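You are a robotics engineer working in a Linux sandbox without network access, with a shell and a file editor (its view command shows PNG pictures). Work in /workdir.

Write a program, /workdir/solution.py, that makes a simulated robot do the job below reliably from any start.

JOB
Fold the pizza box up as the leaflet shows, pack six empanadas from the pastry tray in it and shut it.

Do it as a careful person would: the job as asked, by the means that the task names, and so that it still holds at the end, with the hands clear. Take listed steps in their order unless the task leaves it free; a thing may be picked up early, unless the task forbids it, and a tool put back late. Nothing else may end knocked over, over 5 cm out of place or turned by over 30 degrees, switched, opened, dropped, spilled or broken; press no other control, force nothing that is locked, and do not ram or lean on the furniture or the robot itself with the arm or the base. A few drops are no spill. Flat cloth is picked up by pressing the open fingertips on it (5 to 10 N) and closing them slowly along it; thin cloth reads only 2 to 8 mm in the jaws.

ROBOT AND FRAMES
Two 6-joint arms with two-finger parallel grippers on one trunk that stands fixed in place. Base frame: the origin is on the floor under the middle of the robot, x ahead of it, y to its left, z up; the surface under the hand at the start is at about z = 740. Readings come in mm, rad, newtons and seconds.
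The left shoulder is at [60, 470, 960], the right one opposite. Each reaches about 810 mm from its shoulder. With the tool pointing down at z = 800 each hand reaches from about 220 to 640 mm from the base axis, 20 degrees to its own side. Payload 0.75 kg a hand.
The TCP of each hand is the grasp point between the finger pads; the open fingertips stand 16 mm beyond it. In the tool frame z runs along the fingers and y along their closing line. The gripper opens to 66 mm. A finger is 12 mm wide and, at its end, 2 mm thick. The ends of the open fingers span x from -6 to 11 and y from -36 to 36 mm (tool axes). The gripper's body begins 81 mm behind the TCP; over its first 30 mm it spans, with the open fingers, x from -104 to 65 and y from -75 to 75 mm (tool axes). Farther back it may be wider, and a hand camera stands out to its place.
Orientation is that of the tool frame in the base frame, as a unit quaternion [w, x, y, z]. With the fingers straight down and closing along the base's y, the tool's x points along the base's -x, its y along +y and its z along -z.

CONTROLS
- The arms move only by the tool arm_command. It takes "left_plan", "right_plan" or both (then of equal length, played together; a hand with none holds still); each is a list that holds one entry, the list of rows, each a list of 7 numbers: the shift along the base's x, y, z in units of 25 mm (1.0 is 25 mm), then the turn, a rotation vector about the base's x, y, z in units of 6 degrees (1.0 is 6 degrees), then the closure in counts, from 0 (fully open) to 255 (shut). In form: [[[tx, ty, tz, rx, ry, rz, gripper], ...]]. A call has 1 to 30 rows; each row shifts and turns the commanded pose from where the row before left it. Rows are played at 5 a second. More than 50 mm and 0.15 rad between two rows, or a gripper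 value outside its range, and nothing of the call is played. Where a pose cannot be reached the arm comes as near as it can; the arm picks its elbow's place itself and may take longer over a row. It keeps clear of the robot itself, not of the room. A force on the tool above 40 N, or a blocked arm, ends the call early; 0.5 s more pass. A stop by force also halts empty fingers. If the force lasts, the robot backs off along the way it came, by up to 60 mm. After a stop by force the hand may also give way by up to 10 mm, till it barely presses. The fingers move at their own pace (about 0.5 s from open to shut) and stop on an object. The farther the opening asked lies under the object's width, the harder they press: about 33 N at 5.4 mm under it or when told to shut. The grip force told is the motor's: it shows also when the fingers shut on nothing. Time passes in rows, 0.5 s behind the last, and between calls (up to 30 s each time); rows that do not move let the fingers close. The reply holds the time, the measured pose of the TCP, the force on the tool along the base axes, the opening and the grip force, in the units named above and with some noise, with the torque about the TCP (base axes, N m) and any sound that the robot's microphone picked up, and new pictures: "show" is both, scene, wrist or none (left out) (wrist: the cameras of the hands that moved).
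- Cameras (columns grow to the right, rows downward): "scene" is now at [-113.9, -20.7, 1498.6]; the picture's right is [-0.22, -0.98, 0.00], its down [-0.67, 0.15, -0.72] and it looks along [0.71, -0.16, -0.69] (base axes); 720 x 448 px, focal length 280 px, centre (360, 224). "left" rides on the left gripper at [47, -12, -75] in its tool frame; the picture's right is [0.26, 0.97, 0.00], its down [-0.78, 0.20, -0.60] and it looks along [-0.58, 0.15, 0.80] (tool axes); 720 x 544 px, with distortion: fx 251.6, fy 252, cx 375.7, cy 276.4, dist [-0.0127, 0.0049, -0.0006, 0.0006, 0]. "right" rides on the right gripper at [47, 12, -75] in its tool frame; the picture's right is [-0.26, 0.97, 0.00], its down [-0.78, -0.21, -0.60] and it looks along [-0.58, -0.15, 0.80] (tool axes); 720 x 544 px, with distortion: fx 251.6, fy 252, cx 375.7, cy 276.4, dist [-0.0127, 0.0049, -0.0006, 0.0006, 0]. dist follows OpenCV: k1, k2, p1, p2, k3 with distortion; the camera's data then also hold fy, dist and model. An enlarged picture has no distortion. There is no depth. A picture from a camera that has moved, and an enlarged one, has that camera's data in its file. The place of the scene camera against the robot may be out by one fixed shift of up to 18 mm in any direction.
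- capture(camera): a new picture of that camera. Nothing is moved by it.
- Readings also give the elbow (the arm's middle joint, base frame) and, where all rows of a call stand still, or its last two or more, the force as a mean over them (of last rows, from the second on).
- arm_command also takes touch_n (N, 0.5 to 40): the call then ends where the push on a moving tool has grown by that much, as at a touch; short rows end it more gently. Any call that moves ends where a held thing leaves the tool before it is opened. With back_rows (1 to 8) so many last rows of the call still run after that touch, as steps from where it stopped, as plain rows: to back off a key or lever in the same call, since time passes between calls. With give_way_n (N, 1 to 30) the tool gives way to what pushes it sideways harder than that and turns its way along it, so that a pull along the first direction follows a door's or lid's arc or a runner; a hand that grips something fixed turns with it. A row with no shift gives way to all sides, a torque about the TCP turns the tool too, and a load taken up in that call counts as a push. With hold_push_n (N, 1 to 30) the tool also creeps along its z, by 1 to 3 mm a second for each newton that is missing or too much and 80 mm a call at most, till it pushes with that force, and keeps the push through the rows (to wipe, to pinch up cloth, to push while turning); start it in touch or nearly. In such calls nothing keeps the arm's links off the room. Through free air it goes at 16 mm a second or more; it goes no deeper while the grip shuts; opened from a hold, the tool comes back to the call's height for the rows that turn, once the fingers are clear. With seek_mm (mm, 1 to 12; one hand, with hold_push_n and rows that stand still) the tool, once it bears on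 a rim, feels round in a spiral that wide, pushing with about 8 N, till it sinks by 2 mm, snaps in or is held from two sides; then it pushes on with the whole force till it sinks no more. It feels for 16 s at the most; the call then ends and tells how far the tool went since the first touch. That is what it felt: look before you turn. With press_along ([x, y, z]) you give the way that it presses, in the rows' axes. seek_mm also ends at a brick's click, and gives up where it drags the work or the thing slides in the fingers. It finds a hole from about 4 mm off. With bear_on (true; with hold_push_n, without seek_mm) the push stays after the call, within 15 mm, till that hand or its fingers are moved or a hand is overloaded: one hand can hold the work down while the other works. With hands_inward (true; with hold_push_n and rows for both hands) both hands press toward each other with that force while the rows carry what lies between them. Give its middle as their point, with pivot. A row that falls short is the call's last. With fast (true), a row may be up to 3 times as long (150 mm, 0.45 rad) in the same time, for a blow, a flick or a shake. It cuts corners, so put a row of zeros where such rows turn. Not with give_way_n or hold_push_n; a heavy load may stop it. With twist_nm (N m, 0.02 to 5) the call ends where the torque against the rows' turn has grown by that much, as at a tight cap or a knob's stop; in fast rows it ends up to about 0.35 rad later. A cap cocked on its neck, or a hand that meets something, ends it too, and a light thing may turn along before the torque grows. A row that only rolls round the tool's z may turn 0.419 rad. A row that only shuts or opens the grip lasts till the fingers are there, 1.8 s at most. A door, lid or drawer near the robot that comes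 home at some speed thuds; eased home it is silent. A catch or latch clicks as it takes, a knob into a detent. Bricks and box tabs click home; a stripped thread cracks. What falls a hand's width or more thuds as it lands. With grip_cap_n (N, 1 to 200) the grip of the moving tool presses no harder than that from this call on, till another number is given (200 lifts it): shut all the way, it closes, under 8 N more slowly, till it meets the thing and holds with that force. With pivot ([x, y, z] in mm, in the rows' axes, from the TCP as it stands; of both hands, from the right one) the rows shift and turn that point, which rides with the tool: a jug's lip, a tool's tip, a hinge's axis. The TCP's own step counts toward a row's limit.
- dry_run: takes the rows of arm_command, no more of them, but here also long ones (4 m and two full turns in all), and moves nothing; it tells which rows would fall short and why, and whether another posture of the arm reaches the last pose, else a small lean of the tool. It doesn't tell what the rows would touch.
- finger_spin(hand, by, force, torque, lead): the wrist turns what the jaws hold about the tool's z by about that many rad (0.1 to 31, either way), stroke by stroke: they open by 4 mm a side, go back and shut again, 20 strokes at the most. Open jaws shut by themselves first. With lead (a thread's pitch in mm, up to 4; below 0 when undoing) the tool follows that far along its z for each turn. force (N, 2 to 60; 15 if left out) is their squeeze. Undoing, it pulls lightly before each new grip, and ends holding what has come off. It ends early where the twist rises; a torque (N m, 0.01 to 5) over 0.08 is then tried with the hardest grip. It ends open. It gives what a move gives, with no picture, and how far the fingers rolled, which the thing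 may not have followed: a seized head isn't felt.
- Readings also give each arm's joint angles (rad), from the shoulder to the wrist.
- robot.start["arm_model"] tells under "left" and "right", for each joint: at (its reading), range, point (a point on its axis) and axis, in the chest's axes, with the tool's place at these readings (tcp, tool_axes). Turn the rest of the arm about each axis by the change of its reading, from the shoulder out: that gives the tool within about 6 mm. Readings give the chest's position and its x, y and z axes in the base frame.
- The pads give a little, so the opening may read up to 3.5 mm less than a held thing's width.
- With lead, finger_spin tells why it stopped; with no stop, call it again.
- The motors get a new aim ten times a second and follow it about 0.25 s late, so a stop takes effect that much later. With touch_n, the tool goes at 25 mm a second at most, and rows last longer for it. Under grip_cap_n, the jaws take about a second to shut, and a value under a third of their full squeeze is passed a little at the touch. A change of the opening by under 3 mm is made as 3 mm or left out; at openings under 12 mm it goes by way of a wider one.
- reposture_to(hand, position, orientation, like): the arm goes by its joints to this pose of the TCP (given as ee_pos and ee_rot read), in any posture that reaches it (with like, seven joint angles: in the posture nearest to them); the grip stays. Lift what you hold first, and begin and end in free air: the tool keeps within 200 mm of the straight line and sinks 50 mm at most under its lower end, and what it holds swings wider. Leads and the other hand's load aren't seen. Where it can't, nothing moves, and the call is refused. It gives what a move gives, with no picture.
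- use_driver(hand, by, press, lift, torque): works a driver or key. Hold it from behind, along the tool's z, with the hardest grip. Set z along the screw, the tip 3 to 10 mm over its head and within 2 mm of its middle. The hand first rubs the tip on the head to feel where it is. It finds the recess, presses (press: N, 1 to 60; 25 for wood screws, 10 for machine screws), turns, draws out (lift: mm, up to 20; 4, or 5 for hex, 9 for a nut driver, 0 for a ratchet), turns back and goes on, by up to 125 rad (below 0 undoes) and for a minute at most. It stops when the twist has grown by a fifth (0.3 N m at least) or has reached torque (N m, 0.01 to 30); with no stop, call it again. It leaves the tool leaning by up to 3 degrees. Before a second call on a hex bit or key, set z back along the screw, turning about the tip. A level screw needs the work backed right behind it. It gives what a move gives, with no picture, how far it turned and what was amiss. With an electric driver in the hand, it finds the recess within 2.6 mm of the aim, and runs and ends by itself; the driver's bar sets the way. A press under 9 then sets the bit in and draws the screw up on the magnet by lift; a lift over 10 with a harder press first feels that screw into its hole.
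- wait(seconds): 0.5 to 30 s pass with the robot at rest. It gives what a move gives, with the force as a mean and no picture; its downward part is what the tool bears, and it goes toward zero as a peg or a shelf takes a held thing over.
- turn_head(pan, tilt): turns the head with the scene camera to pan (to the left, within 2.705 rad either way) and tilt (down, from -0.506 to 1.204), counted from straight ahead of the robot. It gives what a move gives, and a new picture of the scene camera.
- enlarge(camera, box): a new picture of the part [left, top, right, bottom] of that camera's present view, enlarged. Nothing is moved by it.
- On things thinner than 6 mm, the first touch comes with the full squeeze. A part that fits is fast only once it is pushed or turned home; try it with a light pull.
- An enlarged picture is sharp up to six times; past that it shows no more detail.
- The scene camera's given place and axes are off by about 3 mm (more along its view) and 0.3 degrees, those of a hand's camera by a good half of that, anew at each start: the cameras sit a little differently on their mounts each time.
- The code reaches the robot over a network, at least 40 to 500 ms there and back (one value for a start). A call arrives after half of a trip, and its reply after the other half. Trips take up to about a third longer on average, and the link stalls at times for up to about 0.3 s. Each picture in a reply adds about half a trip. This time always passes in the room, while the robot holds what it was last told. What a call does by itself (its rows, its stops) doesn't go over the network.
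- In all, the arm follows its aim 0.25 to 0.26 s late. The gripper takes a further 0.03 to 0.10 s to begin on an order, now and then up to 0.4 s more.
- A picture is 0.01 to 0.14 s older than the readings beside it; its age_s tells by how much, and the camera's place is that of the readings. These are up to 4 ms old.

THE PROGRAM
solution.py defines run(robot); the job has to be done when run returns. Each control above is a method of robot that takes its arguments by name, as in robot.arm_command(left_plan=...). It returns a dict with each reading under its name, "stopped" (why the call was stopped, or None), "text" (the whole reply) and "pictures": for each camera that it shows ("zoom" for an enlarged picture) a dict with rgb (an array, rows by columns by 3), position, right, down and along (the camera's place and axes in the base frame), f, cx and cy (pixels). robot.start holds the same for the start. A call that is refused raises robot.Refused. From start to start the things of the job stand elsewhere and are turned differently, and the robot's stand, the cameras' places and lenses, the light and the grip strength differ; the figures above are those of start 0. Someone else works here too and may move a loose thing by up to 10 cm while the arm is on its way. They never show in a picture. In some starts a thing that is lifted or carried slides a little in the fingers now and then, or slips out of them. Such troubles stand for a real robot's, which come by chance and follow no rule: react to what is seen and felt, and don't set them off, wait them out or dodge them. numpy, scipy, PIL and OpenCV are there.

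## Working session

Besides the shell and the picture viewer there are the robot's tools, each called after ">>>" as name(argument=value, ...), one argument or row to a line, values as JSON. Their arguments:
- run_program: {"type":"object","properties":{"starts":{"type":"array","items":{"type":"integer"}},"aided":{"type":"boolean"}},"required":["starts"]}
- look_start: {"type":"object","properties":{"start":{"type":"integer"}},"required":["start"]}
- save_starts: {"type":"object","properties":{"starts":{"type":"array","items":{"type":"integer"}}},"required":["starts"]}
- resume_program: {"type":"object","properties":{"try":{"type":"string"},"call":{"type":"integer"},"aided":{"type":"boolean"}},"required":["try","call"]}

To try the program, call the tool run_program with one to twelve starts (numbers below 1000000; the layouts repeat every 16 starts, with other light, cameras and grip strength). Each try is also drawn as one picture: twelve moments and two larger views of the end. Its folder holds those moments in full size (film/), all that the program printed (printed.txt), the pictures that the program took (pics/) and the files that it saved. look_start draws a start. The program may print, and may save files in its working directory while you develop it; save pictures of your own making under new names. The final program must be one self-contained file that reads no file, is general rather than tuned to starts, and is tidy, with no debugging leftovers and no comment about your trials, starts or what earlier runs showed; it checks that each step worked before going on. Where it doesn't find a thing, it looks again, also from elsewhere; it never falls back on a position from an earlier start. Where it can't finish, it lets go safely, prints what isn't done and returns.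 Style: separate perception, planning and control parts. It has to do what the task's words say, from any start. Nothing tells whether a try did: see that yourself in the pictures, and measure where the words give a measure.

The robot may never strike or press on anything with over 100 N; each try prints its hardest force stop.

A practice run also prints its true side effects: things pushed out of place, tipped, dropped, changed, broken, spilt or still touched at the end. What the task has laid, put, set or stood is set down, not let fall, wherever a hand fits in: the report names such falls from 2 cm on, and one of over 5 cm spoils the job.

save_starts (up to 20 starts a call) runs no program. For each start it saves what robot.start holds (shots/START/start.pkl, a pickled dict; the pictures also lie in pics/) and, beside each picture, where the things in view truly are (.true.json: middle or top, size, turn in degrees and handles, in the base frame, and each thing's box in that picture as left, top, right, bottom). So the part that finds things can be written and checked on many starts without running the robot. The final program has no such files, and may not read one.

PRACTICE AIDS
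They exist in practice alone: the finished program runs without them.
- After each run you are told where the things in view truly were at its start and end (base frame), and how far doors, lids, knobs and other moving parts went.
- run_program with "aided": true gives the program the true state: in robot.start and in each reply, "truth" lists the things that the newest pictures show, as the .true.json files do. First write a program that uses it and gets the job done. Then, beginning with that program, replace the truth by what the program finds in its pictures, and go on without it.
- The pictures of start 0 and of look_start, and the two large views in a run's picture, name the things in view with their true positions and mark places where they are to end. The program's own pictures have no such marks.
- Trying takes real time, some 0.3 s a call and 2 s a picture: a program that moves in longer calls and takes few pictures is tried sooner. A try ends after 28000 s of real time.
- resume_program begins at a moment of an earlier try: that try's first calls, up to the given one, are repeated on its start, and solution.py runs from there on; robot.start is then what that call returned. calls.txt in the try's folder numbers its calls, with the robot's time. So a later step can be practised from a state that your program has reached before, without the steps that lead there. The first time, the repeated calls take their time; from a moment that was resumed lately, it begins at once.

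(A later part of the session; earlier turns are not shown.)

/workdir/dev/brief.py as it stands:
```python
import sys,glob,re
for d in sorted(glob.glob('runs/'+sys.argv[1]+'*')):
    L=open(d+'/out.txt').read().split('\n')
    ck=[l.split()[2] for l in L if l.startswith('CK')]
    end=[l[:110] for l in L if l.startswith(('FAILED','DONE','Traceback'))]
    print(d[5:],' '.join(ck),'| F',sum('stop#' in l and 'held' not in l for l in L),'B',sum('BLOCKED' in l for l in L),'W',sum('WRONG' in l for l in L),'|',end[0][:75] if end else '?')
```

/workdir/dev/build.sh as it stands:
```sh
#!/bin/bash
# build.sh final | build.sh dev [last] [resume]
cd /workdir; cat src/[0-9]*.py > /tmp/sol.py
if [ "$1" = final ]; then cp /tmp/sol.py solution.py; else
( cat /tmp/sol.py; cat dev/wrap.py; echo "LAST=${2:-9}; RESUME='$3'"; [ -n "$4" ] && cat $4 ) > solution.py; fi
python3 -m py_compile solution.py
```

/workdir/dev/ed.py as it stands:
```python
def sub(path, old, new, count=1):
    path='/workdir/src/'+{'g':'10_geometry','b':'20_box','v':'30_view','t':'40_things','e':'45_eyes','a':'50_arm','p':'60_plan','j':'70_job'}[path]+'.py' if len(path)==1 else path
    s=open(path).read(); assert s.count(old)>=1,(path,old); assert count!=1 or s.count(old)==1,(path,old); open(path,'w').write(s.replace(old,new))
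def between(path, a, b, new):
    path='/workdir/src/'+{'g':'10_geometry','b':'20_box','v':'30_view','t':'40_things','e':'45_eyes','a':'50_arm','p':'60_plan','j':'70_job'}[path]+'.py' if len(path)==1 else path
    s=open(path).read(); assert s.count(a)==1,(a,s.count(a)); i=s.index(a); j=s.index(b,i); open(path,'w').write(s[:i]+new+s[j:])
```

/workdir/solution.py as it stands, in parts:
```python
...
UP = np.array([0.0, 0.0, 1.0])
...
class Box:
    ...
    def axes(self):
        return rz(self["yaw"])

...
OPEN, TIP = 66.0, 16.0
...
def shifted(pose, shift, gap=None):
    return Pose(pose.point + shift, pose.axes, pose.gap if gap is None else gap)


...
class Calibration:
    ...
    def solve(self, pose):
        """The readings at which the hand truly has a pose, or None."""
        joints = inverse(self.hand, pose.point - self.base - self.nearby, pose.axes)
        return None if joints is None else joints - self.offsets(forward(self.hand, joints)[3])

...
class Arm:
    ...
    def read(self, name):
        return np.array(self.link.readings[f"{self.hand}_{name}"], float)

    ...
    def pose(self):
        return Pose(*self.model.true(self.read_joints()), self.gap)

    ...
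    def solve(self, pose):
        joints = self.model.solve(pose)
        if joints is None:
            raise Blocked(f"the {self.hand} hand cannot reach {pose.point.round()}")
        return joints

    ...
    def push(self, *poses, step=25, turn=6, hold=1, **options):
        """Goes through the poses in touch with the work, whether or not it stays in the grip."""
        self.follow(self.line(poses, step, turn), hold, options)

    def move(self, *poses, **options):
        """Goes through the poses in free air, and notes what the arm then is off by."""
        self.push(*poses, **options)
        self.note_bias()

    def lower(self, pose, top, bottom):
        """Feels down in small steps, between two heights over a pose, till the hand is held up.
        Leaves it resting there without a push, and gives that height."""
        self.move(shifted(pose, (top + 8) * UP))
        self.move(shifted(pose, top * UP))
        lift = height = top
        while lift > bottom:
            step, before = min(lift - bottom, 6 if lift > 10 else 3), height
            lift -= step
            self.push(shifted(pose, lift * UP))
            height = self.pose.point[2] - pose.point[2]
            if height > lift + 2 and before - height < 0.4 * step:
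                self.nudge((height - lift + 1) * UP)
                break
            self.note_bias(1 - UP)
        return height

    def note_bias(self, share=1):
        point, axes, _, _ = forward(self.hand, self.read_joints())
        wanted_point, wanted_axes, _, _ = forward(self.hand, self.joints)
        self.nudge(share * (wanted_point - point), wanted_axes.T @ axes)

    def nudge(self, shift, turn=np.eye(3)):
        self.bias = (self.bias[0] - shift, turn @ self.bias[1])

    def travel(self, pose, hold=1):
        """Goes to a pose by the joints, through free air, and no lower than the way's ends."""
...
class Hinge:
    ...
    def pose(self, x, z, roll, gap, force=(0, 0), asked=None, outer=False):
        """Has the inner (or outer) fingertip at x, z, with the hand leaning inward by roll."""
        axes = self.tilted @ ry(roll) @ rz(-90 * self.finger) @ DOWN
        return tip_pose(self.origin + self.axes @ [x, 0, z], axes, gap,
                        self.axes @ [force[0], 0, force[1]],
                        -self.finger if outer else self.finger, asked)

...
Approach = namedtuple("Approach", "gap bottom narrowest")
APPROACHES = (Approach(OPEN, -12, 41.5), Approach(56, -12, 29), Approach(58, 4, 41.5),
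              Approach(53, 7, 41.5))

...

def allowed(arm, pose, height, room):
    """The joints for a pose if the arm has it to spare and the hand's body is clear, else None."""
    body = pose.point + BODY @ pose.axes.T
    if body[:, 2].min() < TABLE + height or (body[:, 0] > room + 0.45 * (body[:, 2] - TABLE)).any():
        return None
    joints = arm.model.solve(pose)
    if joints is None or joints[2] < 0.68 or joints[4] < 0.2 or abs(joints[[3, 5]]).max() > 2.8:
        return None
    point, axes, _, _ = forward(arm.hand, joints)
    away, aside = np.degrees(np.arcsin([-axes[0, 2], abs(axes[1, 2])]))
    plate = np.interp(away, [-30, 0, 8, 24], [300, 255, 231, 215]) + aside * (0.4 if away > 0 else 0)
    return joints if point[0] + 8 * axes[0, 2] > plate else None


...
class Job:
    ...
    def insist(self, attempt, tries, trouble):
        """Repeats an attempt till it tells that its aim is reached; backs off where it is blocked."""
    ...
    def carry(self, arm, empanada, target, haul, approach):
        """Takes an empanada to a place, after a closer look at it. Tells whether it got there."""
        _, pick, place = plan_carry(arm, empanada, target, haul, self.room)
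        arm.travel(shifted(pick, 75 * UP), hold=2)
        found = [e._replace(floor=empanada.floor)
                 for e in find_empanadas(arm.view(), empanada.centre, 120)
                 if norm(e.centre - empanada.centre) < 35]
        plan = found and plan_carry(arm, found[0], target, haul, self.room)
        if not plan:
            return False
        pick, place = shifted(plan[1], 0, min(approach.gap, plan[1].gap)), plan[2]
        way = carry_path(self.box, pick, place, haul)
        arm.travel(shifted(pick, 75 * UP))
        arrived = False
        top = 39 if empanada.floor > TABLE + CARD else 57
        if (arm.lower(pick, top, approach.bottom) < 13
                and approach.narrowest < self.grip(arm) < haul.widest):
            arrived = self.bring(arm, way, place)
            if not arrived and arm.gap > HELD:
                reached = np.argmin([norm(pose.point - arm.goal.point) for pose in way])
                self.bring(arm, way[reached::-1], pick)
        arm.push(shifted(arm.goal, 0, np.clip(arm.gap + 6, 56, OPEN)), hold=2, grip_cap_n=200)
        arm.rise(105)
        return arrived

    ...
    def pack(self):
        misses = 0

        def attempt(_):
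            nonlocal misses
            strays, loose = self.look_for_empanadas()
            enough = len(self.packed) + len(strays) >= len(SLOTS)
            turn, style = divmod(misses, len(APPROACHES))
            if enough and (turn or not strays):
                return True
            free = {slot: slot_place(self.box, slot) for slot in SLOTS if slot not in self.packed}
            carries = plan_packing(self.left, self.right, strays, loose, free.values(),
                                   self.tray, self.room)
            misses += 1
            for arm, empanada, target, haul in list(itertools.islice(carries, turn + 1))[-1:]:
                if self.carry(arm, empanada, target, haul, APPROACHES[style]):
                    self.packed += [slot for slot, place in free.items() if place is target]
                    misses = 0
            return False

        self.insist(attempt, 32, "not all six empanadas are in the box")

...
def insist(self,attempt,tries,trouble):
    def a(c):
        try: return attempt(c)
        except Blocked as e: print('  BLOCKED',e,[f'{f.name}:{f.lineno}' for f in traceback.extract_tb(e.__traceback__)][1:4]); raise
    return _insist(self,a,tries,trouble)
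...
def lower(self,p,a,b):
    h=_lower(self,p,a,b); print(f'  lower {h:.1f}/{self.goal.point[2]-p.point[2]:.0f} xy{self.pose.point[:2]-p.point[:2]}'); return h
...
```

View /workdir/v/s.png

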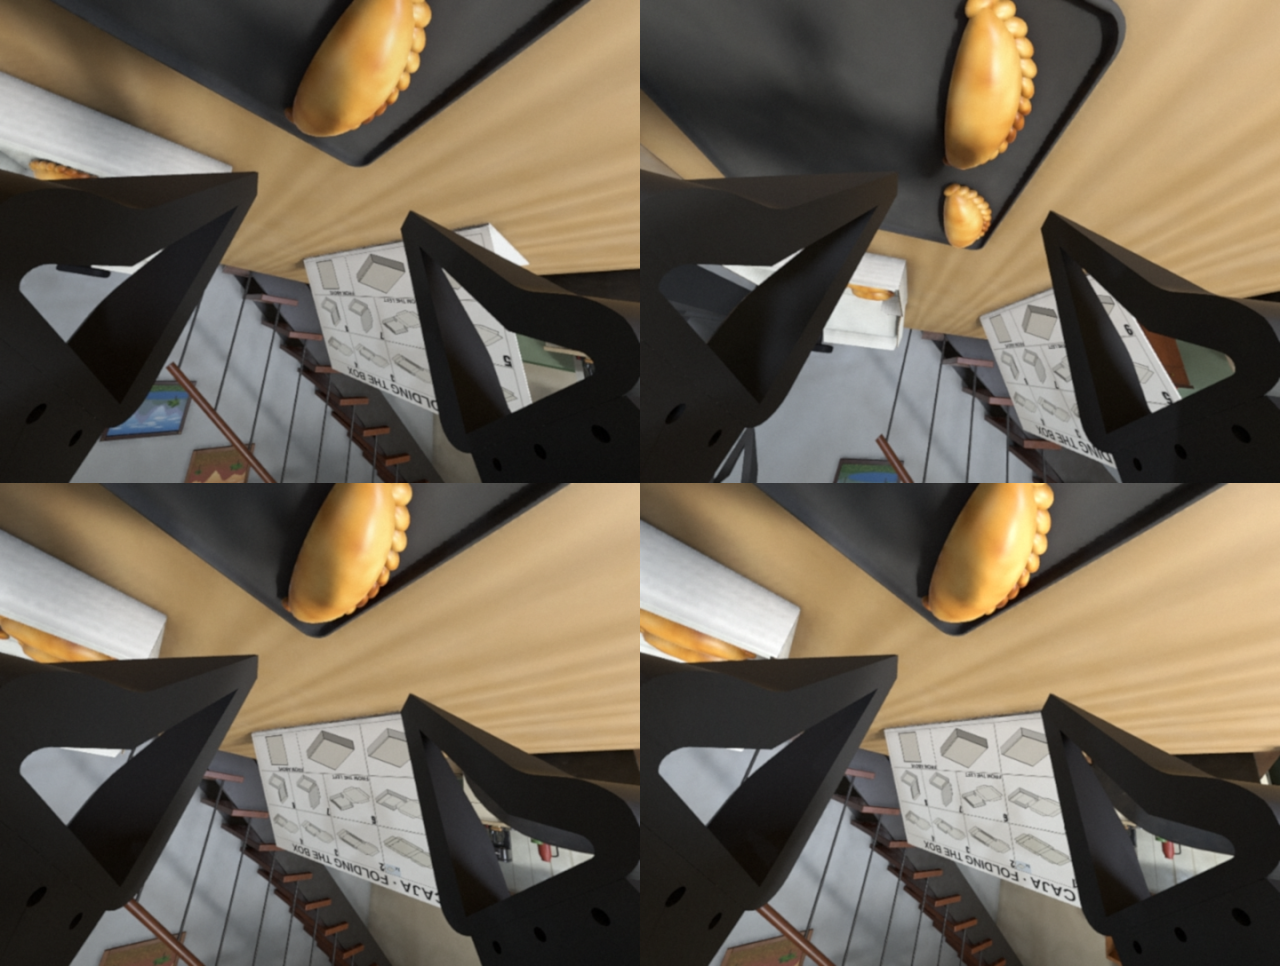

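```bash
cd /workdir && python3 - <<'E'
import sys; sys.path.insert(0,'dev')
from ed import *
between('a','    def lower(self, pose, top, bottom):','    def note_bias(','''    def lower(self, pose, top, bottom):
        """Feels down in small steps, between two heights over a pose, till the hand is held up.
        Leaves it resting there without a push, and gives that height. As friction in a joint can
        feel like a touch, a slight one well above the pose has to show twice."""
        self.move(shifted(pose, (top + 8) * UP))
        self.move(shifted(pose, top * UP))
        lift, height, touches = top, top, 0
        while lift > bottom and touches < 2:
            step, before = min(lift - bottom, 6 if lift > 10 and not touches else 3), height
            if self.model.solve(shifted(pose, (lift - step) * UP)) is None:
                break
            lift -= step
            self.push(shifted(pose, lift * UP))
            height = self.pose.point[2] - pose.point[2]
            if height > lift + 2 and before - height < 0.4 * step:
                touches += 1 if 1 < height < lift + 6.5 else 2
            else:
                touches = 0
                self.note_bias(1 - UP)
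        if touches:
            self.nudge((height - lift + 1) * UP)
        return height

''')
sub('p','''APPROACHES = (Approach(OPEN, -12, 41.5), Approach(56, -12, 29), Approach(58, 4, 41.5),
              Approach(53, 7, 41.5))''','''APPROACHES = (Approach(OPEN, -12, 41.5), Approach(62, -12, 41.5), Approach(56, -12, 29),
              Approach(58, 4, 41.5), Approach(53, 7, 41.5))''')
sub('p','''def allowed(arm, pose''','''def sighting_pose(pick):
    """Over a grip pose, and drawn back if that leans much, so that the hand's camera takes it in."""
    lean = pick.axes[1, 2]
    return shifted(pick, [0, 150 * (np.clip(lean, -0.35, 0.35) - lean), 75])


def allowed(arm, pose''')
sub('j','arm.travel(shifted(pick, 75 * UP), hold=2)','arm.travel(sighting_pose(pick), hold=2)')
sub('j','self.insist(attempt, 32, "not all','self.insist(attempt, 60, "not all')
E
cp -r src src_106; bash dev/build.sh dev 8; python3 -c "import ast;ast.parse(open('solution.py').read())"
```

```text
(no output)
```

>>> run_program(
  starts=[64,65,66,67,68,69,70,71,72,73,74,75],
  aided=true,
)

```text
start 64: the program ran to its end; ended at 2486 s after 1281 calls; force stops 0; side effects: none; picture: runs/106_start64/film.png
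truly, at the start (base frame, mm): pizza box middle [445.0, -273.0, 741.0], turned -159.0 degrees; empanada middle [450.0, 221.0, 758.0], turned -95.0 degrees; pizza box inside top [446.0, -274.0, 743.0], turned -159.0 degrees; empanada middle [360.0, 110.0, 758.0], turned -96.0 degrees; empanada middle [443.0, 105.0, 758.0], turned -90.0 degrees; empanada middle [367.0, 226.0, 758.0], turned -89.0 degrees; empanada middle [526.0, 101.0, 758.0], turned -97.0 degrees; empanada middle [532.0, 216.0, 758.0], turned -91.0 degrees; pizza box wall top middle [385.0, -120.0, 741.0], turned to -0.0 degrees (shut 90.0, open 0.0); pizza box inner wall middle [375.0, -95.0, 741.0], turned to 0.0 degrees (shut 90.0, open 0.0); pizza box front wall middle [395.0, -146.0, 741.0], turned to -0.0 degrees (shut 90.0, open 0.0); pizza box right front ear middle [254.0, -200.0, 741.0], turned to 0.0 degrees (shut 90.0, open 0.0); pastry tray middle [447.0, 163.0, 746.0], turned -93.0 degrees; pizza box left front ear middle [535.0, -90.0, 741.0], turned to 0.0 degrees (shut 90.0, open 0.0); pizza box right side middle [304.0, -328.0, 741.0], turned to 0.0 degrees (shut 90.0, open 0.0); pizza box left side middle [586.0, -217.0, 741.0], turned to 0.0 degrees (shut 90.0, open 0.0)
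truly, at the end (base frame, mm): pizza box middle [420.0, -211.0, 741.0], turned -178.0 degrees; empanada middle [476.0, -216.0, 757.0], turned -2.0 degrees; empanada middle [369.0, -216.0, 757.0], turned 0.0 degrees; empanada middle [472.0, -152.0, 757.0], turned 2.0 degrees; empanada middle [370.0, -155.0, 757.0], turned 2.0 degrees
truly, parts that move: pizza box wall top turns from 90 (shut) to 0 (open) degrees: -0 at the start, -0 to 114.4 on the way, 83 at the end; pizza box inner wall turns from 90 (shut) to 0 (open) degrees: 0 at the start, -1.2 to 108.7 on the way, 96.1 at the end; pizza box front wall turns from 90 (shut) to 0 (open) degrees: -0 at the start, -0.9 to 90.7 on the way, 89.5 at the end; pizza box right front ear turns from 90 (shut) to 0 (open) degrees: 0 at the start, -23.9 to 148.4 on the way, 89.6 at the end; pizza box left front ear turns from 90 (shut) to 0 (open) degrees: 0 at the start, -25.3 to 148.1 on the way, 89.6 at the end; pizza box right side turns from 90 (shut) to 0 (open) degrees: 0 at the start, 0 to 144.6 on the way, 90.9 at the end; pizza box left side turns from 90 (shut) to 0 (open) degrees: 0 at the start, 0 to 145.2 on the way, 91 at the end; pizza box right lid wing turns from 90 (shut) to 0 (open) degrees: 0 at the start, 0 to 162.2 on the way, 96.9 at the end

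start 65: the program ran to its end; ended at 2476 s after 1177 calls; force stops 0; side effects: none; picture: runs/106_start65/film.png
truly, at the start (base frame, mm): pizza box middle [456.0, -303.0, 741.0], turned -180.0 degrees; empanada middle [372.0, 192.0, 758.0], turned 6.0 degrees; pizza box inside top [456.0, -304.0, 743.0], turned -180.0 degrees; empanada middle [377.0, 109.0, 758.0], turned 2.0 degrees; empanada middle [498.0, 33.0, 758.0], turned 1.0 degrees; empanada middle [488.0, 199.0, 758.0], turned 0.0 degrees; empanada middle [493.0, 116.0, 758.0], turned 7.0 degrees; empanada middle [382.0, 26.0, 758.0], turned 8.0 degrees; pastry tray middle [435.0, 113.0, 746.0], turned 4.0 degrees; pizza box front wall middle [455.0, -166.0, 741.0], turned to -0.0 degrees (shut 90.0, open 0.0); pizza box wall top middle [455.0, -139.0, 741.0], turned to -0.0 degrees (shut 90.0, open 0.0); pizza box right side middle [304.0, -303.0, 741.0], turned to 0.0 degrees (shut 90.0, open 0.0); pizza box right front ear middle [304.0, -165.0, 741.0], turned to 0.0 degrees (shut 90.0, open 0.0); pizza box inner wall middle [455.0, -111.0, 741.0], turned to 0.0 degrees (shut 90.0, open 0.0); pizza box back wall middle [456.0, -439.0, 741.0], turned to -0.0 degrees (shut 90.0, open 0.0); pizza box left side middle [607.0, -303.0, 741.0], turned to 0.0 degrees (shut 90.0, open 0.0)
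truly, at the end (base frame, mm): pizza box middle [406.0, -206.0, 741.0], turned 179.0 degrees; empanada middle [456.0, -212.0, 757.0], turned 3.0 degrees; empanada middle [352.0, -209.0, 757.0], turned 2.0 degrees; empanada middle [457.0, -151.0, 757.0], turned 0.0 degrees; empanada middle [352.0, -147.0, 757.0], turned 0.0 degrees
truly, parts that move: pizza box front wall turns from 90 (shut) to 0 (open) degrees: -0 at the start, -0.1 to 90.8 on the way, 89.4 at the end; pizza box wall top turns from 90 (shut) to 0 (open) degrees: -0 at the start, -0 to 119.4 on the way, 85.6 at the end; pizza box right side turns from 90 (shut) to 0 (open) degrees: 0 at the start, 0 to 145.2 on the way, 90.8 at the end; pizza box right front ear turns from 90 (shut) to 0 (open) degrees: 0 at the start, -25.5 to 149 on the way, 89.6 at the end; pizza box inner wall turns from 90 (shut) to 0 (open) degrees: 0 at the start, -1 to 107.7 on the way, 93.5 at the end; pizza box back wall turns from 90 (shut) to 0 (open) degrees: -0 at the start, -0.2 to 91 on the way, 87.6 at the end; pizza box left side turns from 90 (shut) to 0 (open) degrees: 0 at the start, 0 to 142.8 on the way, 90.3 at the end; pizza box right lid wing turns from 90 (shut) to 0 (open) degrees: 0 at the start, 0 to 162.2 on the way, 95.6 at the end

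start 66: the program ran to its end; ended at 2793 s after 1230 calls; force stops 0; side effects: none; picture: runs/106_start66/film.png
truly, at the start (base frame, mm): pizza box middle [302.0, -255.0, 741.0], turned -176.0 degrees; empanada middle [484.0, 204.0, 758.0], turned 76.0 degrees; pizza box inside top [302.0, -256.0, 743.0], turned -176.0 degrees; empanada middle [298.0, 124.0, 758.0], turned 81.0 degrees; empanada middle [380.0, 107.0, 758.0], turned 77.0 degrees; empanada middle [461.0, 91.0, 758.0], turned 83.0 degrees; empanada middle [321.0, 237.0, 758.0], turned 75.0 degrees; empanada middle [403.0, 221.0, 758.0], turned 82.0 degrees; pizza box front wall middle [292.0, -119.0, 741.0], turned to -0.0 degrees (shut 90.0, open 0.0); pizza box wall top middle [290.0, -91.0, 741.0], turned to -0.0 degrees (shut 90.0, open 0.0); pizza box inner wall middle [288.0, -64.0, 741.0], turned to 0.0 degrees (shut 90.0, open 0.0); pizza box left front ear middle [442.0, -106.0, 741.0], turned to 0.0 degrees (shut 90.0, open 0.0); pastry tray middle [391.0, 164.0, 746.0], turned 79.0 degrees; pizza box left side middle [452.0, -243.0, 741.0], turned to 0.0 degrees (shut 90.0, open 0.0); pizza box back wall middle [312.0, -391.0, 741.0], turned to -0.0 degrees (shut 90.0, open 0.0); pizza box left back ear middle [462.0, -379.0, 741.0], turned to 0.0 degrees (shut 90.0, open 0.0)
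truly, at the end (base frame, mm): pizza box middle [413.0, -210.0, 741.0], turned 179.0 degrees; empanada middle [463.0, -153.0, 757.0], turned -1.0 degrees; empanada middle [365.0, -150.0, 757.0], turned -180.0 degrees
truly, parts that move: pizza box front wall turns from 90 (shut) to 0 (open) degrees: -0 at the start, -0.1 to 90.5 on the way, 89.5 at the end; pizza box wall top turns from 90 (shut) to 0 (open) degrees: -0 at the start, -0 to 115.5 on the way, 82.4 at the end; pizza box inner wall turns from 90 (shut) to 0 (open) degrees: 0 at the start, -0.9 to 109.2 on the way, 96.8 at the end; pizza box left front ear turns from 90 (shut) to 0 (open) degrees: 0 at the start, -25.5 to 149.2 on the way, 89.6 at the end; pizza box left side turns from 90 (shut) to 0 (open) degrees: 0 at the start, 0 to 145.3 on the way, 89.5 at the end; pizza box back wall turns from 90 (shut) to 0 (open) degrees: -0 at the start, -0.2 to 91.3 on the way, 87.7 at the end; pizza box left back ear turns from 90 (shut) to 0 (open) degrees: 0 at the start, -25.5 to 156.7 on the way, 98.9 at the end; pizza box left lid wing turns from 90 (shut) to 0 (open) degrees: 0 at the start, 0 to 161.1 on the way, 96.3 at the end

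start 67: the program ran to its end; ended at 2849 s after 1250 calls; force stops 2, the hardest at 41 N; side effects: none; picture: runs/106_start67/film.png
truly, at the start (base frame, mm): pizza box middle [447.0, -328.0, 741.0], turned -178.0 degrees; empanada middle [448.0, 58.0, 758.0], turned -75.0 degrees; pizza box inside top [447.0, -330.0, 743.0], turned -178.0 degrees; empanada middle [367.0, 41.0, 758.0], turned -81.0 degrees; empanada middle [529.0, 75.0, 758.0], turned -82.0 degrees; empanada middle [506.0, 189.0, 758.0], turned -76.0 degrees; empanada middle [343.0, 155.0, 758.0], turned -74.0 degrees; empanada middle [424.0, 172.0, 758.0], turned -80.0 degrees; pizza box right front ear middle [291.0, -197.0, 741.0], turned to 0.0 degrees (shut 90.0, open 0.0); pizza box inner wall middle [439.0, -137.0, 741.0], turned to 0.0 degrees (shut 90.0, open 0.0); pizza box wall top middle [440.0, -164.0, 741.0], turned to -0.0 degrees (shut 90.0, open 0.0); pizza box front wall middle [442.0, -192.0, 741.0], turned to -0.0 degrees (shut 90.0, open 0.0); pizza box right side middle [296.0, -334.0, 741.0], turned to 0.0 degrees (shut 90.0, open 0.0); pastry tray middle [437.0, 115.0, 746.0], turned -78.0 degrees; pizza box left front ear middle [592.0, -185.0, 741.0], turned to 0.0 degrees (shut 90.0, open 0.0); pizza box left side middle [598.0, -322.0, 741.0], turned to 0.0 degrees (shut 90.0, open 0.0)
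truly, at the end (base frame, mm): pizza box middle [426.0, -200.0, 741.0], turned -175.0 degrees; empanada middle [468.0, -137.0, 757.0], turned -174.0 degrees; empanada middle [364.0, -147.0, 757.0], turned -174.0 degrees
truly, parts that move: pizza box right front ear turns from 90 (shut) to 0 (open) degrees: 0 at the start, -26.5 to 148.1 on the way, 89.6 at the end; pizza box inner wall turns from 90 (shut) to 0 (open) degrees: 0 at the start, -1 to 108.5 on the way, 98 at the end; pizza box wall top turns from 90 (shut) to 0 (open) degrees: -0 at the start, -0 to 97.3 on the way, 81 at the end; pizza box front wall turns from 90 (shut) to 0 (open) degrees: -0 at the start, -0.1 to 90.6 on the way, 89.5 at the end; pizza box right side turns from 90 (shut) to 0 (open) degrees: 0 at the start, 0 to 145.6 on the way, 88.7 at the end; pizza box left front ear turns from 90 (shut) to 0 (open) degrees: 0 at the start, -14.7 to 149.1 on the way, 89.6 at the end; pizza box left side turns from 90 (shut) to 0 (open) degrees: 0 at the start, 0 to 141.6 on the way, 88.7 at the end; pizza box lid turns from 90 (shut) to 0 (open) degrees: 0 at the start, -2.9 to 94.1 on the way, 94.1 at the end

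start 68: the program ran to its end; ended at 2537 s after 1232 calls; force stops 1, the hardest at 40 N; side effects: none; picture: runs/106_start68/film.png
truly, at the start (base frame, mm): pizza box middle [472.0, -325.0, 741.0], turned -169.0 degrees; empanada middle [582.0, 160.0, 758.0], turned -93.0 degrees; pizza box inside top [473.0, -327.0, 743.0], turned -169.0 degrees; empanada middle [500.0, 168.0, 758.0], turned -97.0 degrees; empanada middle [406.0, 60.0, 758.0], turned -98.0 degrees; empanada middle [489.0, 52.0, 758.0], turned -92.0 degrees; empanada middle [571.0, 44.0, 758.0], turned -99.0 degrees; empanada middle [417.0, 175.0, 758.0], turned -91.0 degrees; pastry tray middle [495.0, 110.0, 746.0], turned -95.0 degrees; pizza box right front ear middle [297.0, -220.0, 741.0], turned to 0.0 degrees (shut 90.0, open 0.0); pizza box inner wall middle [435.0, -138.0, 741.0], turned to 0.0 degrees (shut 90.0, open 0.0); pizza box wall top middle [440.0, -164.0, 741.0], turned to -0.0 degrees (shut 90.0, open 0.0); pizza box front wall middle [446.0, -192.0, 741.0], turned to -0.0 degrees (shut 90.0, open 0.0); pizza box right side middle [324.0, -355.0, 741.0], turned to 0.0 degrees (shut 90.0, open 0.0); pizza box left front ear middle [594.0, -161.0, 741.0], turned to 0.0 degrees (shut 90.0, open 0.0); pizza box left side middle [621.0, -296.0, 741.0], turned to 0.0 degrees (shut 90.0, open 0.0)
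truly, at the end (base frame, mm): pizza box middle [406.0, -206.0, 741.0], turned -175.0 degrees; empanada middle [454.0, -147.0, 757.0], turned 5.0 degrees; empanada middle [352.0, -154.0, 757.0], turned 5.0 degrees
truly, parts that move: pizza box right front ear turns from 90 (shut) to 0 (open) degrees: 0 at the start, -22.2 to 147.5 on the way, 89.6 at the end; pizza box inner wall turns from 90 (shut) to 0 (open) degrees: 0 at the start, 0 to 109.8 on the way, 95.2 at the end; pizza box wall top turns from 90 (shut) to 0 (open) degrees: -0 at the start, -0 to 105.9 on the way, 83.9 at the end; pizza box front wall turns from 90 (shut) to 0 (open) degrees: -0 at the start, -1 to 91 on the way, 89.5 at the end; pizza box right side turns from 90 (shut) to 0 (open) degrees: 0 at the start, 0 to 144 on the way, 90.5 at the end; pizza box left front ear turns from 90 (shut) to 0 (open) degrees: 0 at the start, -19.1 to 149 on the way, 89.6 at the end; pizza box left side turns from 90 (shut) to 0 (open) degrees: 0 at the start, 0 to 142.9 on the way, 90.3 at the end; pizza box right lid wing turns from 90 (shut) to 0 (open) degrees: 0 at the start, 0 to 163.5 on the way, 97.4 at the end

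start 69: the program ran to its end; ended at 2312 s after 1038 calls; force stops 0; side effects: none; picture: runs/106_start69/film.png
truly, at the start (base frame, mm): pizza box middle [397.0, -354.0, 741.0], turned 180.0 degrees; empanada middle [448.0, -16.0, 758.0], turned -89.0 degrees; pizza box inside top [397.0, -356.0, 743.0], turned 180.0 degrees; empanada middle [531.0, -18.0, 758.0], turned -96.0 degrees; empanada middle [368.0, 102.0, 758.0], turned -88.0 degrees; empanada middle [365.0, -13.0, 758.0], turned -95.0 degrees; empanada middle [534.0, 98.0, 758.0], turned -90.0 degrees; empanada middle [451.0, 100.0, 758.0], turned -94.0 degrees; pizza box left side middle [548.0, -355.0, 741.0], turned to 0.0 degrees (shut 90.0, open 0.0); pizza box front wall middle [397.0, -218.0, 741.0], turned to -0.0 degrees (shut 90.0, open 0.0); pizza box back wall middle [396.0, -491.0, 741.0], turned to -0.0 degrees (shut 90.0, open 0.0); pizza box wall top middle [397.0, -190.0, 741.0], turned to -0.0 degrees (shut 90.0, open 0.0); pizza box left front ear middle [548.0, -217.0, 741.0], turned to 0.0 degrees (shut 90.0, open 0.0); pizza box right side middle [245.0, -354.0, 741.0], turned to 0.0 degrees (shut 90.0, open 0.0); pizza box inner wall middle [397.0, -163.0, 741.0], turned to 0.0 degrees (shut 90.0, open 0.0); pizza box left back ear middle [547.0, -490.0, 741.0], turned to 0.0 degrees (shut 90.0, open 0.0)
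truly, at the end (base frame, mm): pizza box middle [397.0, -216.0, 741.0], turned -179.0 degrees; empanada middle [446.0, -156.0, 757.0], turned 179.0 degrees; empanada middle [344.0, -156.0, 757.0], turned -178.0 degrees
truly, parts that move: pizza box left side turns from 90 (shut) to 0 (open) degrees: 0 at the start, 0 to 145.9 on the way, 90.1 at the end; pizza box front wall turns from 90 (shut) to 0 (open) degrees: -0 at the start, -0.1 to 90.5 on the way, 89.5 at the end; pizza box back wall turns from 90 (shut) to 0 (open) degrees: -0 at the start, -0.2 to 91 on the way, 87.6 at the end; pizza box wall top turns from 90 (shut) to 0 (open) degrees: -0 at the start, -0 to 104.9 on the way, 82.1 at the end; pizza box left front ear turns from 90 (shut) to 0 (open) degrees: 0 at the start, -23.7 to 148.8 on the way, 89.6 at the end; pizza box right side turns from 90 (shut) to 0 (open) degrees: 0 at the start, 0 to 148.6 on the way, 90.2 at the end; pizza box inner wall turns from 90 (shut) to 0 (open) degrees: 0 at the start, 0 to 109.2 on the way, 96.9 at the end; pizza box left back ear turns from 90 (shut) to 0 (open) degrees: 0 at the start, -24.2 to 153.9 on the way, 99 at the end

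start 70: the program ran to its end; ended at 2049 s after 861 calls; force stops 0; side effects: none; picture: runs/106_start70/film.png
truly, at the start (base frame, mm): pizza box middle [403.0, -372.0, 741.0], turned -178.0 degrees; empanada middle [327.0, -11.0, 758.0], turned -92.0 degrees; pizza box inside top [403.0, -374.0, 743.0], turned -178.0 degrees; empanada middle [421.0, 96.0, 758.0], turned -93.0 degrees; empanada middle [256.0, 112.0, 758.0], turned -91.0 degrees; empanada middle [410.0, -19.0, 758.0], turned -99.0 degrees; empanada middle [338.0, 104.0, 758.0], turned -97.0 degrees; empanada middle [245.0, -3.0, 758.0], turned -98.0 degrees; pastry tray middle [333.0, 47.0, 746.0], turned -95.0 degrees; pizza box wall top middle [397.0, -208.0, 741.0], turned to -0.0 degrees (shut 90.0, open 0.0); pizza box front wall middle [398.0, -236.0, 741.0], turned to -0.0 degrees (shut 90.0, open 0.0); pizza box inner wall middle [396.0, -181.0, 741.0], turned to 0.0 degrees (shut 90.0, open 0.0); pizza box right front ear middle [247.0, -240.0, 741.0], turned to 0.0 degrees (shut 90.0, open 0.0); pizza box right side middle [252.0, -377.0, 741.0], turned to 0.0 degrees (shut 90.0, open 0.0); pizza box left front ear middle [549.0, -229.0, 741.0], turned to 0.0 degrees (shut 90.0, open 0.0); pizza box left side middle [554.0, -367.0, 741.0], turned to 0.0 degrees (shut 90.0, open 0.0)
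truly, at the end (base frame, mm): pizza box middle [412.0, -276.0, 741.0], turned 176.0 degrees; empanada middle [329.0, -28.0, 758.0], turned -94.0 degrees; pizza box inside top [411.0, -278.0, 743.0], turned 176.0 degrees; empanada middle [419.0, 83.0, 758.0], turned -90.0 degrees; empanada middle [256.0, 99.0, 758.0], turned -89.0 degrees; empanada middle [409.0, -23.0, 758.0], turned -98.0 degrees; empanada middle [334.0, 94.0, 758.0], turned -94.0 degrees; empanada middle [248.0, -20.0, 758.0], turned -101.0 degrees; pastry tray middle [339.0, 25.0, 746.0], turned -98.0 degrees; pizza box right back ear middle [304.0, -377.0, 767.0], turned to 90.4 degrees (shut 90.0, open 0.0); pizza box back wall middle [402.0, -412.0, 742.0], turned to 0.0 degrees (shut 90.0, open 0.0); pizza box inner wall middle [424.0, -102.0, 770.0], turned to 22.5 degrees (shut 90.0, open 0.0); pizza box left back ear middle [506.0, -392.0, 770.0], turned to 89.9 degrees (shut 90.0, open 0.0); pizza box right side middle [284.0, -267.0, 766.0], turned to 87.9 degrees (shut 90.0, open 0.0); pizza box wall top middle [423.0, -113.0, 746.0], turned to 42.7 degrees (shut 90.0, open 0.0); pizza box left side middle [541.0, -286.0, 766.0], turned to 82.0 degrees (shut 90.0, open 0.0)
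truly, parts that move: pizza box wall top turns from 90 (shut) to 0 (open) degrees: -0 at the start, -0 to 74.7 on the way, 42.7 at the end; pizza box front wall turns from 90 (shut) to 0 (open) degrees: -0 at the start, -0.1 to 2.2 on the way, 0.9 at the end; pizza box inner wall turns from 90 (shut) to 0 (open) degrees: 0 at the start, -1.1 to 43.3 on the way, 22.5 at the end; pizza box right front ear turns from 90 (shut) to 0 (open) degrees: 0 at the start, -35.3 to 148.2 on the way, 86.1 at the end; pizza box right side turns from 90 (shut) to 0 (open) degrees: 0 at the start, 0 to 148.3 on the way, 87.9 at the end; pizza box left front ear turns from 90 (shut) to 0 (open) degrees: 0 at the start, -10.1 to 148.5 on the way, 86.4 at the end; pizza box left side turns from 90 (shut) to 0 (open) degrees: 0 at the start, 0 to 139.4 on the way, 82 at the end; pizza box lid turns from 90 (shut) to 0 (open) degrees: 0 at the start, 0 to 0.2 on the way, 0 at the end

start 71: the program ran to its end; ended at 1067 s after 463 calls; force stops 0; side effects: emp box is still touched; emp box inner is still touched; picture: runs/106_start71/film.png
truly, at the start (base frame, mm): pizza box middle [409.0, -211.0, 741.0], turned 172.0 degrees; empanada middle [393.0, 256.0, 758.0], turned -90.0 degrees; pizza box inside top [409.0, -213.0, 743.0], turned 172.0 degrees; empanada middle [481.0, 144.0, 758.0], turned -92.0 degrees; empanada middle [476.0, 260.0, 758.0], turned -86.0 degrees; empanada middle [398.0, 140.0, 758.0], turned -85.0 degrees; empanada middle [315.0, 137.0, 758.0], turned -91.0 degrees; empanada middle [310.0, 253.0, 758.0], turned -84.0 degrees; pizza box right front ear middle [278.0, -55.0, 741.0], turned to 0.0 degrees (shut 90.0, open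 0.0); pizza box front wall middle [427.0, -76.0, 741.0], turned to -0.0 degrees (shut 90.0, open 0.0); pizza box wall top middle [431.0, -48.0, 741.0], turned to -0.0 degrees (shut 90.0, open 0.0); pizza box inner wall middle [434.0, -21.0, 741.0], turned to 0.0 degrees (shut 90.0, open 0.0); pizza box right side middle [259.0, -191.0, 741.0], turned to 0.0 degrees (shut 90.0, open 0.0); pastry tray middle [396.0, 198.0, 746.0], turned -88.0 degrees; pizza box left front ear middle [577.0, -95.0, 741.0], turned to 0.0 degrees (shut 90.0, open 0.0); pizza box left side middle [559.0, -231.0, 741.0], turned to 0.0 degrees (shut 90.0, open 0.0)
truly, at the end (base frame, mm): pizza box middle [248.0, -793.0, 1051.0], turned 179.0 degrees; empanada middle [393.0, 256.0, 758.0], turned -90.0 degrees; empanada middle [481.0, 144.0, 758.0], turned -92.0 degrees; empanada middle [476.0, 260.0, 758.0], turned -86.0 degrees; empanada middle [398.0, 140.0, 758.0], turned -85.0 degrees; empanada middle [315.0, 137.0, 758.0], turned -91.0 degrees; empanada middle [310.0, 253.0, 758.0], turned -84.0 degrees; pizza box inner wall middle [252.0, -682.0, 985.0], turned to 4.3 degrees (shut 90.0, open 0.0); pizza box front wall middle [253.0, -707.0, 956.0], turned to 53.6 degrees (shut 90.0, open 0.0); pizza box wall top middle [253.0, -683.0, 958.0], turned to 88.5 degrees (shut 90.0, open 0.0); pizza box left front ear middle [351.0, -713.0, 976.0], turned to 85.9 degrees (shut 90.0, open 0.0); pizza box left side middle [376.0, -775.0, 1069.0], turned to 85.8 degrees (shut 90.0, open 0.0); pizza box back wall middle [242.0, -868.0, 1164.0], turned to -4.0 degrees (shut 90.0, open 0.0); pizza box right back ear middle [142.0, -827.0, 1152.0], turned to 89.9 degrees (shut 90.0, open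 0.0); pizza box lid middle [237.0, -951.0, 1265.0], turned to -2.6 degrees (shut 90.0, open 0.0); pizza box right lid wing middle [95.0, -950.0, 1263.0], turned to 0.0 degrees (shut 90.0, open 0.0)
truly, parts that move: pizza box right front ear turns from 90 (shut) to 0 (open) degrees: 0 at the start, -21.2 to 149 on the way, 86.5 at the end; pizza box front wall turns from 90 (shut) to 0 (open) degrees: -0 at the start, -0.1 to 91.3 on the way, 53.6 at the end; pizza box wall top turns from 90 (shut) to 0 (open) degrees: -0 at the start, -0 to 107.4 on the way, 88.5 at the end; pizza box inner wall turns from 90 (shut) to 0 (open) degrees: 0 at the start, -1.1 to 14.5 on the way, 4.3 at the end; pizza box right side turns from 90 (shut) to 0 (open) degrees: 0 at the start, 0 to 143.6 on the way, 84.4 at the end; pizza box left front ear turns from 90 (shut) to 0 (open) degrees: 0 at the start, -20.7 to 148 on the way, 85.9 at the end; pizza box left side turns from 90 (shut) to 0 (open) degrees: 0 at the start, 0 to 143.5 on the way, 85.8 at the end; pizza box left lid wing turns from 90 (shut) to 0 (open) degrees: 0 at the start, 0 to 0 on the way, 0 at the end

start 72: the program ran to its end; ended at 2931 s after 1388 calls; force stops 2, the hardest at 50 N; side effects: none; picture: runs/106_start72/film.png
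truly, at the start (base frame, mm): pizza box middle [361.0, -353.0, 741.0], turned -178.0 degrees; empanada middle [468.0, 103.0, 758.0], turned -85.0 degrees; pizza box inside top [361.0, -354.0, 743.0], turned -178.0 degrees; empanada middle [392.0, -17.0, 758.0], turned -84.0 degrees; empanada middle [302.0, 94.0, 758.0], turned -83.0 degrees; empanada middle [385.0, 99.0, 758.0], turned -89.0 degrees; empanada middle [475.0, -13.0, 758.0], turned -91.0 degrees; empanada middle [309.0, -22.0, 758.0], turned -90.0 degrees; pizza box front wall middle [356.0, -216.0, 741.0], turned to -0.0 degrees (shut 90.0, open 0.0); pastry tray middle [389.0, 41.0, 746.0], turned -87.0 degrees; pizza box wall top middle [355.0, -189.0, 741.0], turned to -0.0 degrees (shut 90.0, open 0.0); pizza box inner wall middle [354.0, -161.0, 741.0], turned to 0.0 degrees (shut 90.0, open 0.0); pizza box left front ear middle [507.0, -210.0, 741.0], turned to 0.0 degrees (shut 90.0, open 0.0); pizza box right front ear middle [205.0, -221.0, 741.0], turned to 0.0 degrees (shut 90.0, open 0.0); pizza box left side middle [512.0, -347.0, 741.0], turned to 0.0 degrees (shut 90.0, open 0.0); pizza box right side middle [210.0, -358.0, 741.0], turned to 0.0 degrees (shut 90.0, open 0.0)
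truly, at the end (base frame, mm): pizza box middle [416.0, -190.0, 741.0], turned 176.0 degrees; empanada middle [469.0, -138.0, 757.0], turned 177.0 degrees; empanada middle [371.0, -127.0, 757.0], turned 176.0 degrees
truly, parts that move: pizza box front wall turns from 90 (shut) to 0 (open) degrees: -0 at the start, -0.1 to 91.4 on the way, 89.5 at the end; pizza box wall top turns from 90 (shut) to 0 (open) degrees: -0 at the start, -0 to 113.7 on the way, 83.4 at the end; pizza box inner wall turns from 90 (shut) to 0 (open) degrees: 0 at the start, -1.1 to 106.9 on the way, 95.7 at the end; pizza box left front ear turns from 90 (shut) to 0 (open) degrees: 0 at the start, -17.9 to 148.4 on the way, 89.6 at the end; pizza box right front ear turns from 90 (shut) to 0 (open) degrees: 0 at the start, -14.8 to 147.5 on the way, 89.6 at the end; pizza box left side turns from 90 (shut) to 0 (open) degrees: 0 at the start, 0 to 143.7 on the way, 88.8 at the end; pizza box right side turns from 90 (shut) to 0 (open) degrees: 0 at the start, 0 to 141.6 on the way, 88.8 at the end; pizza box lid turns from 90 (shut) to 0 (open) degrees: 0 at the start, -0.3 to 94 on the way, 94 at the end

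start 73: the program ran to its end; ended at 2439 s after 1160 calls; force stops 1, the hardest at 42 N; side effects: none; picture: runs/106_start73/film.png
truly, at the start (base frame, mm): pizza box middle [373.0, -314.0, 741.0], turned 172.0 degrees; empanada middle [408.0, 30.0, 758.0], turned -97.0 degrees; pizza box inside top [373.0, -315.0, 743.0], turned 172.0 degrees; empanada middle [414.0, 146.0, 758.0], turned -91.0 degrees; empanada middle [248.0, 155.0, 758.0], turned -89.0 degrees; empanada middle [325.0, 34.0, 758.0], turned -90.0 degrees; empanada middle [331.0, 150.0, 758.0], turned -95.0 degrees; empanada middle [242.0, 39.0, 758.0], turned -96.0 degrees; pizza box front wall middle [392.0, -179.0, 741.0], turned to -0.0 degrees (shut 90.0, open 0.0); pizza box wall top middle [396.0, -151.0, 741.0], turned to -0.0 degrees (shut 90.0, open 0.0); pizza box inner wall middle [400.0, -124.0, 741.0], turned to 0.0 degrees (shut 90.0, open 0.0); pastry tray middle [328.0, 92.0, 746.0], turned -93.0 degrees; pizza box left front ear middle [542.0, -198.0, 741.0], turned to 0.0 degrees (shut 90.0, open 0.0); pizza box left side middle [523.0, -335.0, 741.0], turned to 0.0 degrees (shut 90.0, open 0.0); pizza box right front ear middle [243.0, -157.0, 741.0], turned to 0.0 degrees (shut 90.0, open 0.0); pizza box right side middle [224.0, -293.0, 741.0], turned to 0.0 degrees (shut 90.0, open 0.0)
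truly, at the end (base frame, mm): pizza box middle [415.0, -213.0, 741.0], turned -175.0 degrees; empanada middle [462.0, -150.0, 757.0], turned -176.0 degrees; empanada middle [358.0, -158.0, 757.0], turned -176.0 degrees
truly, parts that move: pizza box front wall turns from 90 (shut) to 0 (open) degrees: -0 at the start, -0.1 to 90.5 on the way, 89.5 at the end; pizza box wall top turns from 90 (shut) to 0 (open) degrees: -0 at the start, -0 to 107.5 on the way, 83.1 at the end; pizza box inner wall turns from 90 (shut) to 0 (open) degrees: 0 at the start, -1.1 to 109 on the way, 96 at the end; pizza box left front ear turns from 90 (shut) to 0 (open) degrees: 0 at the start, -21.8 to 148.5 on the way, 89.6 at the end; pizza box left side turns from 90 (shut) to 0 (open) degrees: 0 at the start, 0 to 143.9 on the way, 90 at the end; pizza box right front ear turns from 90 (shut) to 0 (open) degrees: 0 at the start, -25.4 to 147.9 on the way, 89.6 at the end; pizza box right side turns from 90 (shut) to 0 (open) degrees: 0 at the start, 0 to 145.2 on the way, 90.2 at the end; pizza box lid flap turns from 90 (shut) to 0 (open) degrees: 0 at the start, 0 to 109.4 on the way, 85.6 at the end

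start 74: the program ran to its end; ended at 2228 s after 1078 calls; force stops 0; side effects: none; picture: runs/106_start74/film.png
truly, at the start (base frame, mm): pizza box middle [466.0, -323.0, 741.0], turned -163.0 degrees; empanada middle [339.0, 34.0, 758.0], turned 170.0 degrees; pizza box inside top [467.0, -325.0, 743.0], turned -163.0 degrees; empanada middle [347.0, 116.0, 758.0], turned 177.0 degrees; empanada middle [471.0, 187.0, 758.0], turned 178.0 degrees; empanada middle [454.0, 22.0, 758.0], turned 176.0 degrees; empanada middle [356.0, 199.0, 758.0], turned 171.0 degrees; empanada middle [463.0, 105.0, 758.0], turned 172.0 degrees; pastry tray middle [405.0, 110.0, 746.0], turned 174.0 degrees; pizza box wall top middle [419.0, -166.0, 741.0], turned to -0.0 degrees (shut 90.0, open 0.0); pizza box front wall middle [427.0, -193.0, 741.0], turned to -0.0 degrees (shut 90.0, open 0.0); pizza box inner wall middle [411.0, -140.0, 741.0], turned to 0.0 degrees (shut 90.0, open 0.0); pizza box right front ear middle [282.0, -235.0, 741.0], turned to 0.0 degrees (shut 90.0, open 0.0); pizza box right side middle [321.0, -367.0, 741.0], turned to 0.0 degrees (shut 90.0, open 0.0); pizza box left front ear middle [571.0, -148.0, 741.0], turned to 0.0 degrees (shut 90.0, open 0.0); pizza box left side middle [611.0, -279.0, 741.0], turned to 0.0 degrees (shut 90.0, open 0.0)
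truly, at the end (base frame, mm): pizza box middle [408.0, -214.0, 741.0], turned -179.0 degrees; empanada middle [456.0, -154.0, 757.0], turned -179.0 degrees; empanada middle [354.0, -154.0, 757.0], turned 180.0 degrees
truly, parts that move: pizza box wall top turns from 90 (shut) to 0 (open) degrees: -0 at the start, -0 to 107.3 on the way, 83.5 at the end; pizza box front wall turns from 90 (shut) to 0 (open) degrees: -0 at the start, -0.1 to 91.1 on the way, 89.5 at the end; pizza box inner wall turns from 90 (shut) to 0 (open) degrees: 0 at the start, -0.8 to 108.7 on the way, 95.6 at the end; pizza box right front ear turns from 90 (shut) to 0 (open) degrees: 0 at the start, -27.9 to 148.8 on the way, 89.6 at the end; pizza box right side turns from 90 (shut) to 0 (open) degrees: 0 at the start, 0 to 146.4 on the way, 90.1 at the end; pizza box left front ear turns from 90 (shut) to 0 (open) degrees: 0 at the start, -14 to 148.6 on the way, 89.6 at the end; pizza box left side turns from 90 (shut) to 0 (open) degrees: 0 at the start, 0 to 141.3 on the way, 88.8 at the end; pizza box right lid wing turns from 90 (shut) to 0 (open) degrees: 0 at the start, 0 to 165.7 on the way, 97.5 at the end

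start 75: the program ran to its end; ended at 2518 s after 1124 calls; force stops 0; side effects: none; picture: runs/106_start75/film.png
truly, at the start (base frame, mm): pizza box middle [484.0, -330.0, 741.0], turned 177.0 degrees; empanada middle [588.0, 171.0, 758.0], turned -89.0 degrees; pizza box inside top [484.0, -331.0, 743.0], turned 177.0 degrees; empanada middle [422.0, 175.0, 758.0], turned -87.0 degrees; empanada middle [505.0, 173.0, 758.0], turned -93.0 degrees; empanada middle [502.0, 57.0, 758.0], turned -88.0 degrees; empanada middle [419.0, 59.0, 758.0], turned -94.0 degrees; empanada middle [585.0, 55.0, 758.0], turned -95.0 degrees; pizza box right front ear middle [342.0, -184.0, 741.0], turned to 0.0 degrees (shut 90.0, open 0.0); pastry tray middle [504.0, 115.0, 746.0], turned -91.0 degrees; pizza box right side middle [334.0, -321.0, 741.0], turned to 0.0 degrees (shut 90.0, open 0.0); pizza box wall top middle [494.0, -166.0, 741.0], turned to -0.0 degrees (shut 90.0, open 0.0); pizza box inner wall middle [496.0, -139.0, 741.0], turned to 0.0 degrees (shut 90.0, open 0.0); pizza box front wall middle [492.0, -194.0, 741.0], turned to -0.0 degrees (shut 90.0, open 0.0); pizza box right back ear middle [326.0, -456.0, 741.0], turned to 0.0 degrees (shut 90.0, open 0.0)
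truly, at the end (base frame, mm): pizza box middle [418.0, -200.0, 741.0], turned 179.0 degrees; empanada middle [469.0, -209.0, 757.0], turned -2.0 degrees; empanada middle [359.0, -206.0, 757.0], turned 179.0 degrees; empanada middle [473.0, -146.0, 757.0], turned -2.0 degrees; empanada middle [367.0, -143.0, 757.0], turned -2.0 degrees
truly, parts that move: pizza box right front ear turns from 90 (shut) to 0 (open) degrees: 0 at the start, -24.3 to 148 on the way, 89.6 at the end; pizza box right side turns from 90 (shut) to 0 (open) degrees: 0 at the start, 0 to 144.8 on the way, 89.8 at the end; pizza box wall top turns from 90 (shut) to 0 (open) degrees: -0 at the start, -0 to 98.3 on the way, 82.5 at the end; pizza box inner wall turns from 90 (shut) to 0 (open) degrees: 0 at the start, -0.1 to 109.4 on the way, 96.6 at the end; pizza box front wall turns from 90 (shut) to 0 (open) degrees: -0 at the start, -0.1 to 91 on the way, 89.5 at the end; pizza box right back ear turns from 90 (shut) to 0 (open) degrees: 0 at the start, -24.3 to 154.7 on the way, 91.4 at the end; pizza box lid turns from 90 (shut) to 0 (open) degrees: 0 at the start, -2.8 to 94.1 on the way, 94.1 at the end; pizza box right lid wing turns from 90 (shut) to 0 (open) degrees: 0 at the start, 0 to 162.8 on the way, 97.4 at the end
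```

```bash
cd /workdir; python3 dev/brief.py 106
```

```text
106_start64 39 198 266 398 516 617 731 1227 1279 | F 0 B 0 W 9 | DONE ([(47, -64, 17, -4, 0), (-50, -61, 17, 0, 0), (55, -8, 17, -4, 0), (-5
106_start65 39 162 224 367 479 577 680 1122 1175 | F 0 B 0 W 9 | DONE ([(48, -60, 17, 0, 0), (-55, -66, 17, 2, 0), (50, -5, 17, 4, 0), (-54,
106_start66 40 197 257 376 495 596 710 1174 1228 | F 0 B 0 W 8 | DONE ([(46, -57, 17, 0, 0), (-51, -55, 17, -1, 0), (48, -3, 17, 4, 0), (-59
106_start67 40 191 253 361 538 655 767 1196 1248 | F 2 B 0 W 14 | DONE ([(43, -63, 17, 0, 0), (-54, -69, 17, 10, 0), (49, -5, 17, 0, 0), (-58
106_start68 39 157 219 353 468 595 666 1178 1230 | F 1 B 0 W 9 | DONE ([(54, -64, 17, -1, 0), (-51, -66, 17, -2, 0), (52, -8, 17, -1, 0), (-
106_start69 37 218 279 380 494 606 674 983 1036 | F 0 B 0 W 9 | DONE ([(50, -60, 17, -1, 0), (-52, -60, 17, -7, 0), (53, -3, 17, 0, 0), (-4
106_start70 40 228 301 410 | F 0 B 0 W 3 | FAILED Failure('the front wall does not stay folded') ['fold_front:1818', '
106_start71 40 215 277 389 | F 0 B 1 W 4 | FAILED Failure('the box cannot be made out') ['fold_front:1818', 'insist:21
106_start72 39 434 495 597 805 912 1018 1333 1386 | F 2 B 1 W 12 | DONE ([(50, -63, 17, 0, 0), (-55, -63, 17, 1, 0), (52, -5, 17, 4, 0), (-50,
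106_start73 40 214 275 400 514 612 726 1106 1158 | F 1 B 0 W 7 | DONE ([(48, -65, 17, 0, 0), (-51, -59, 17, 0, 0), (50, -4, 17, 0, 0), (-54,
106_start74 40 192 253 376 485 595 669 1023 1076 | F 0 B 0 W 9 | DONE ([(50, -57, 17, 1, 0), (-54, -60, 17, 1, 0), (49, -4, 17, 1, 0), (-53,
106_start75 40 173 235 332 430 527 630 1070 1122 | F 0 B 0 W 11 | DONE ([(53, -66, 17, 1, 0), (-52, -68, 17, 2, 0), (52, -8, 17, 0, 0), (-59,
```

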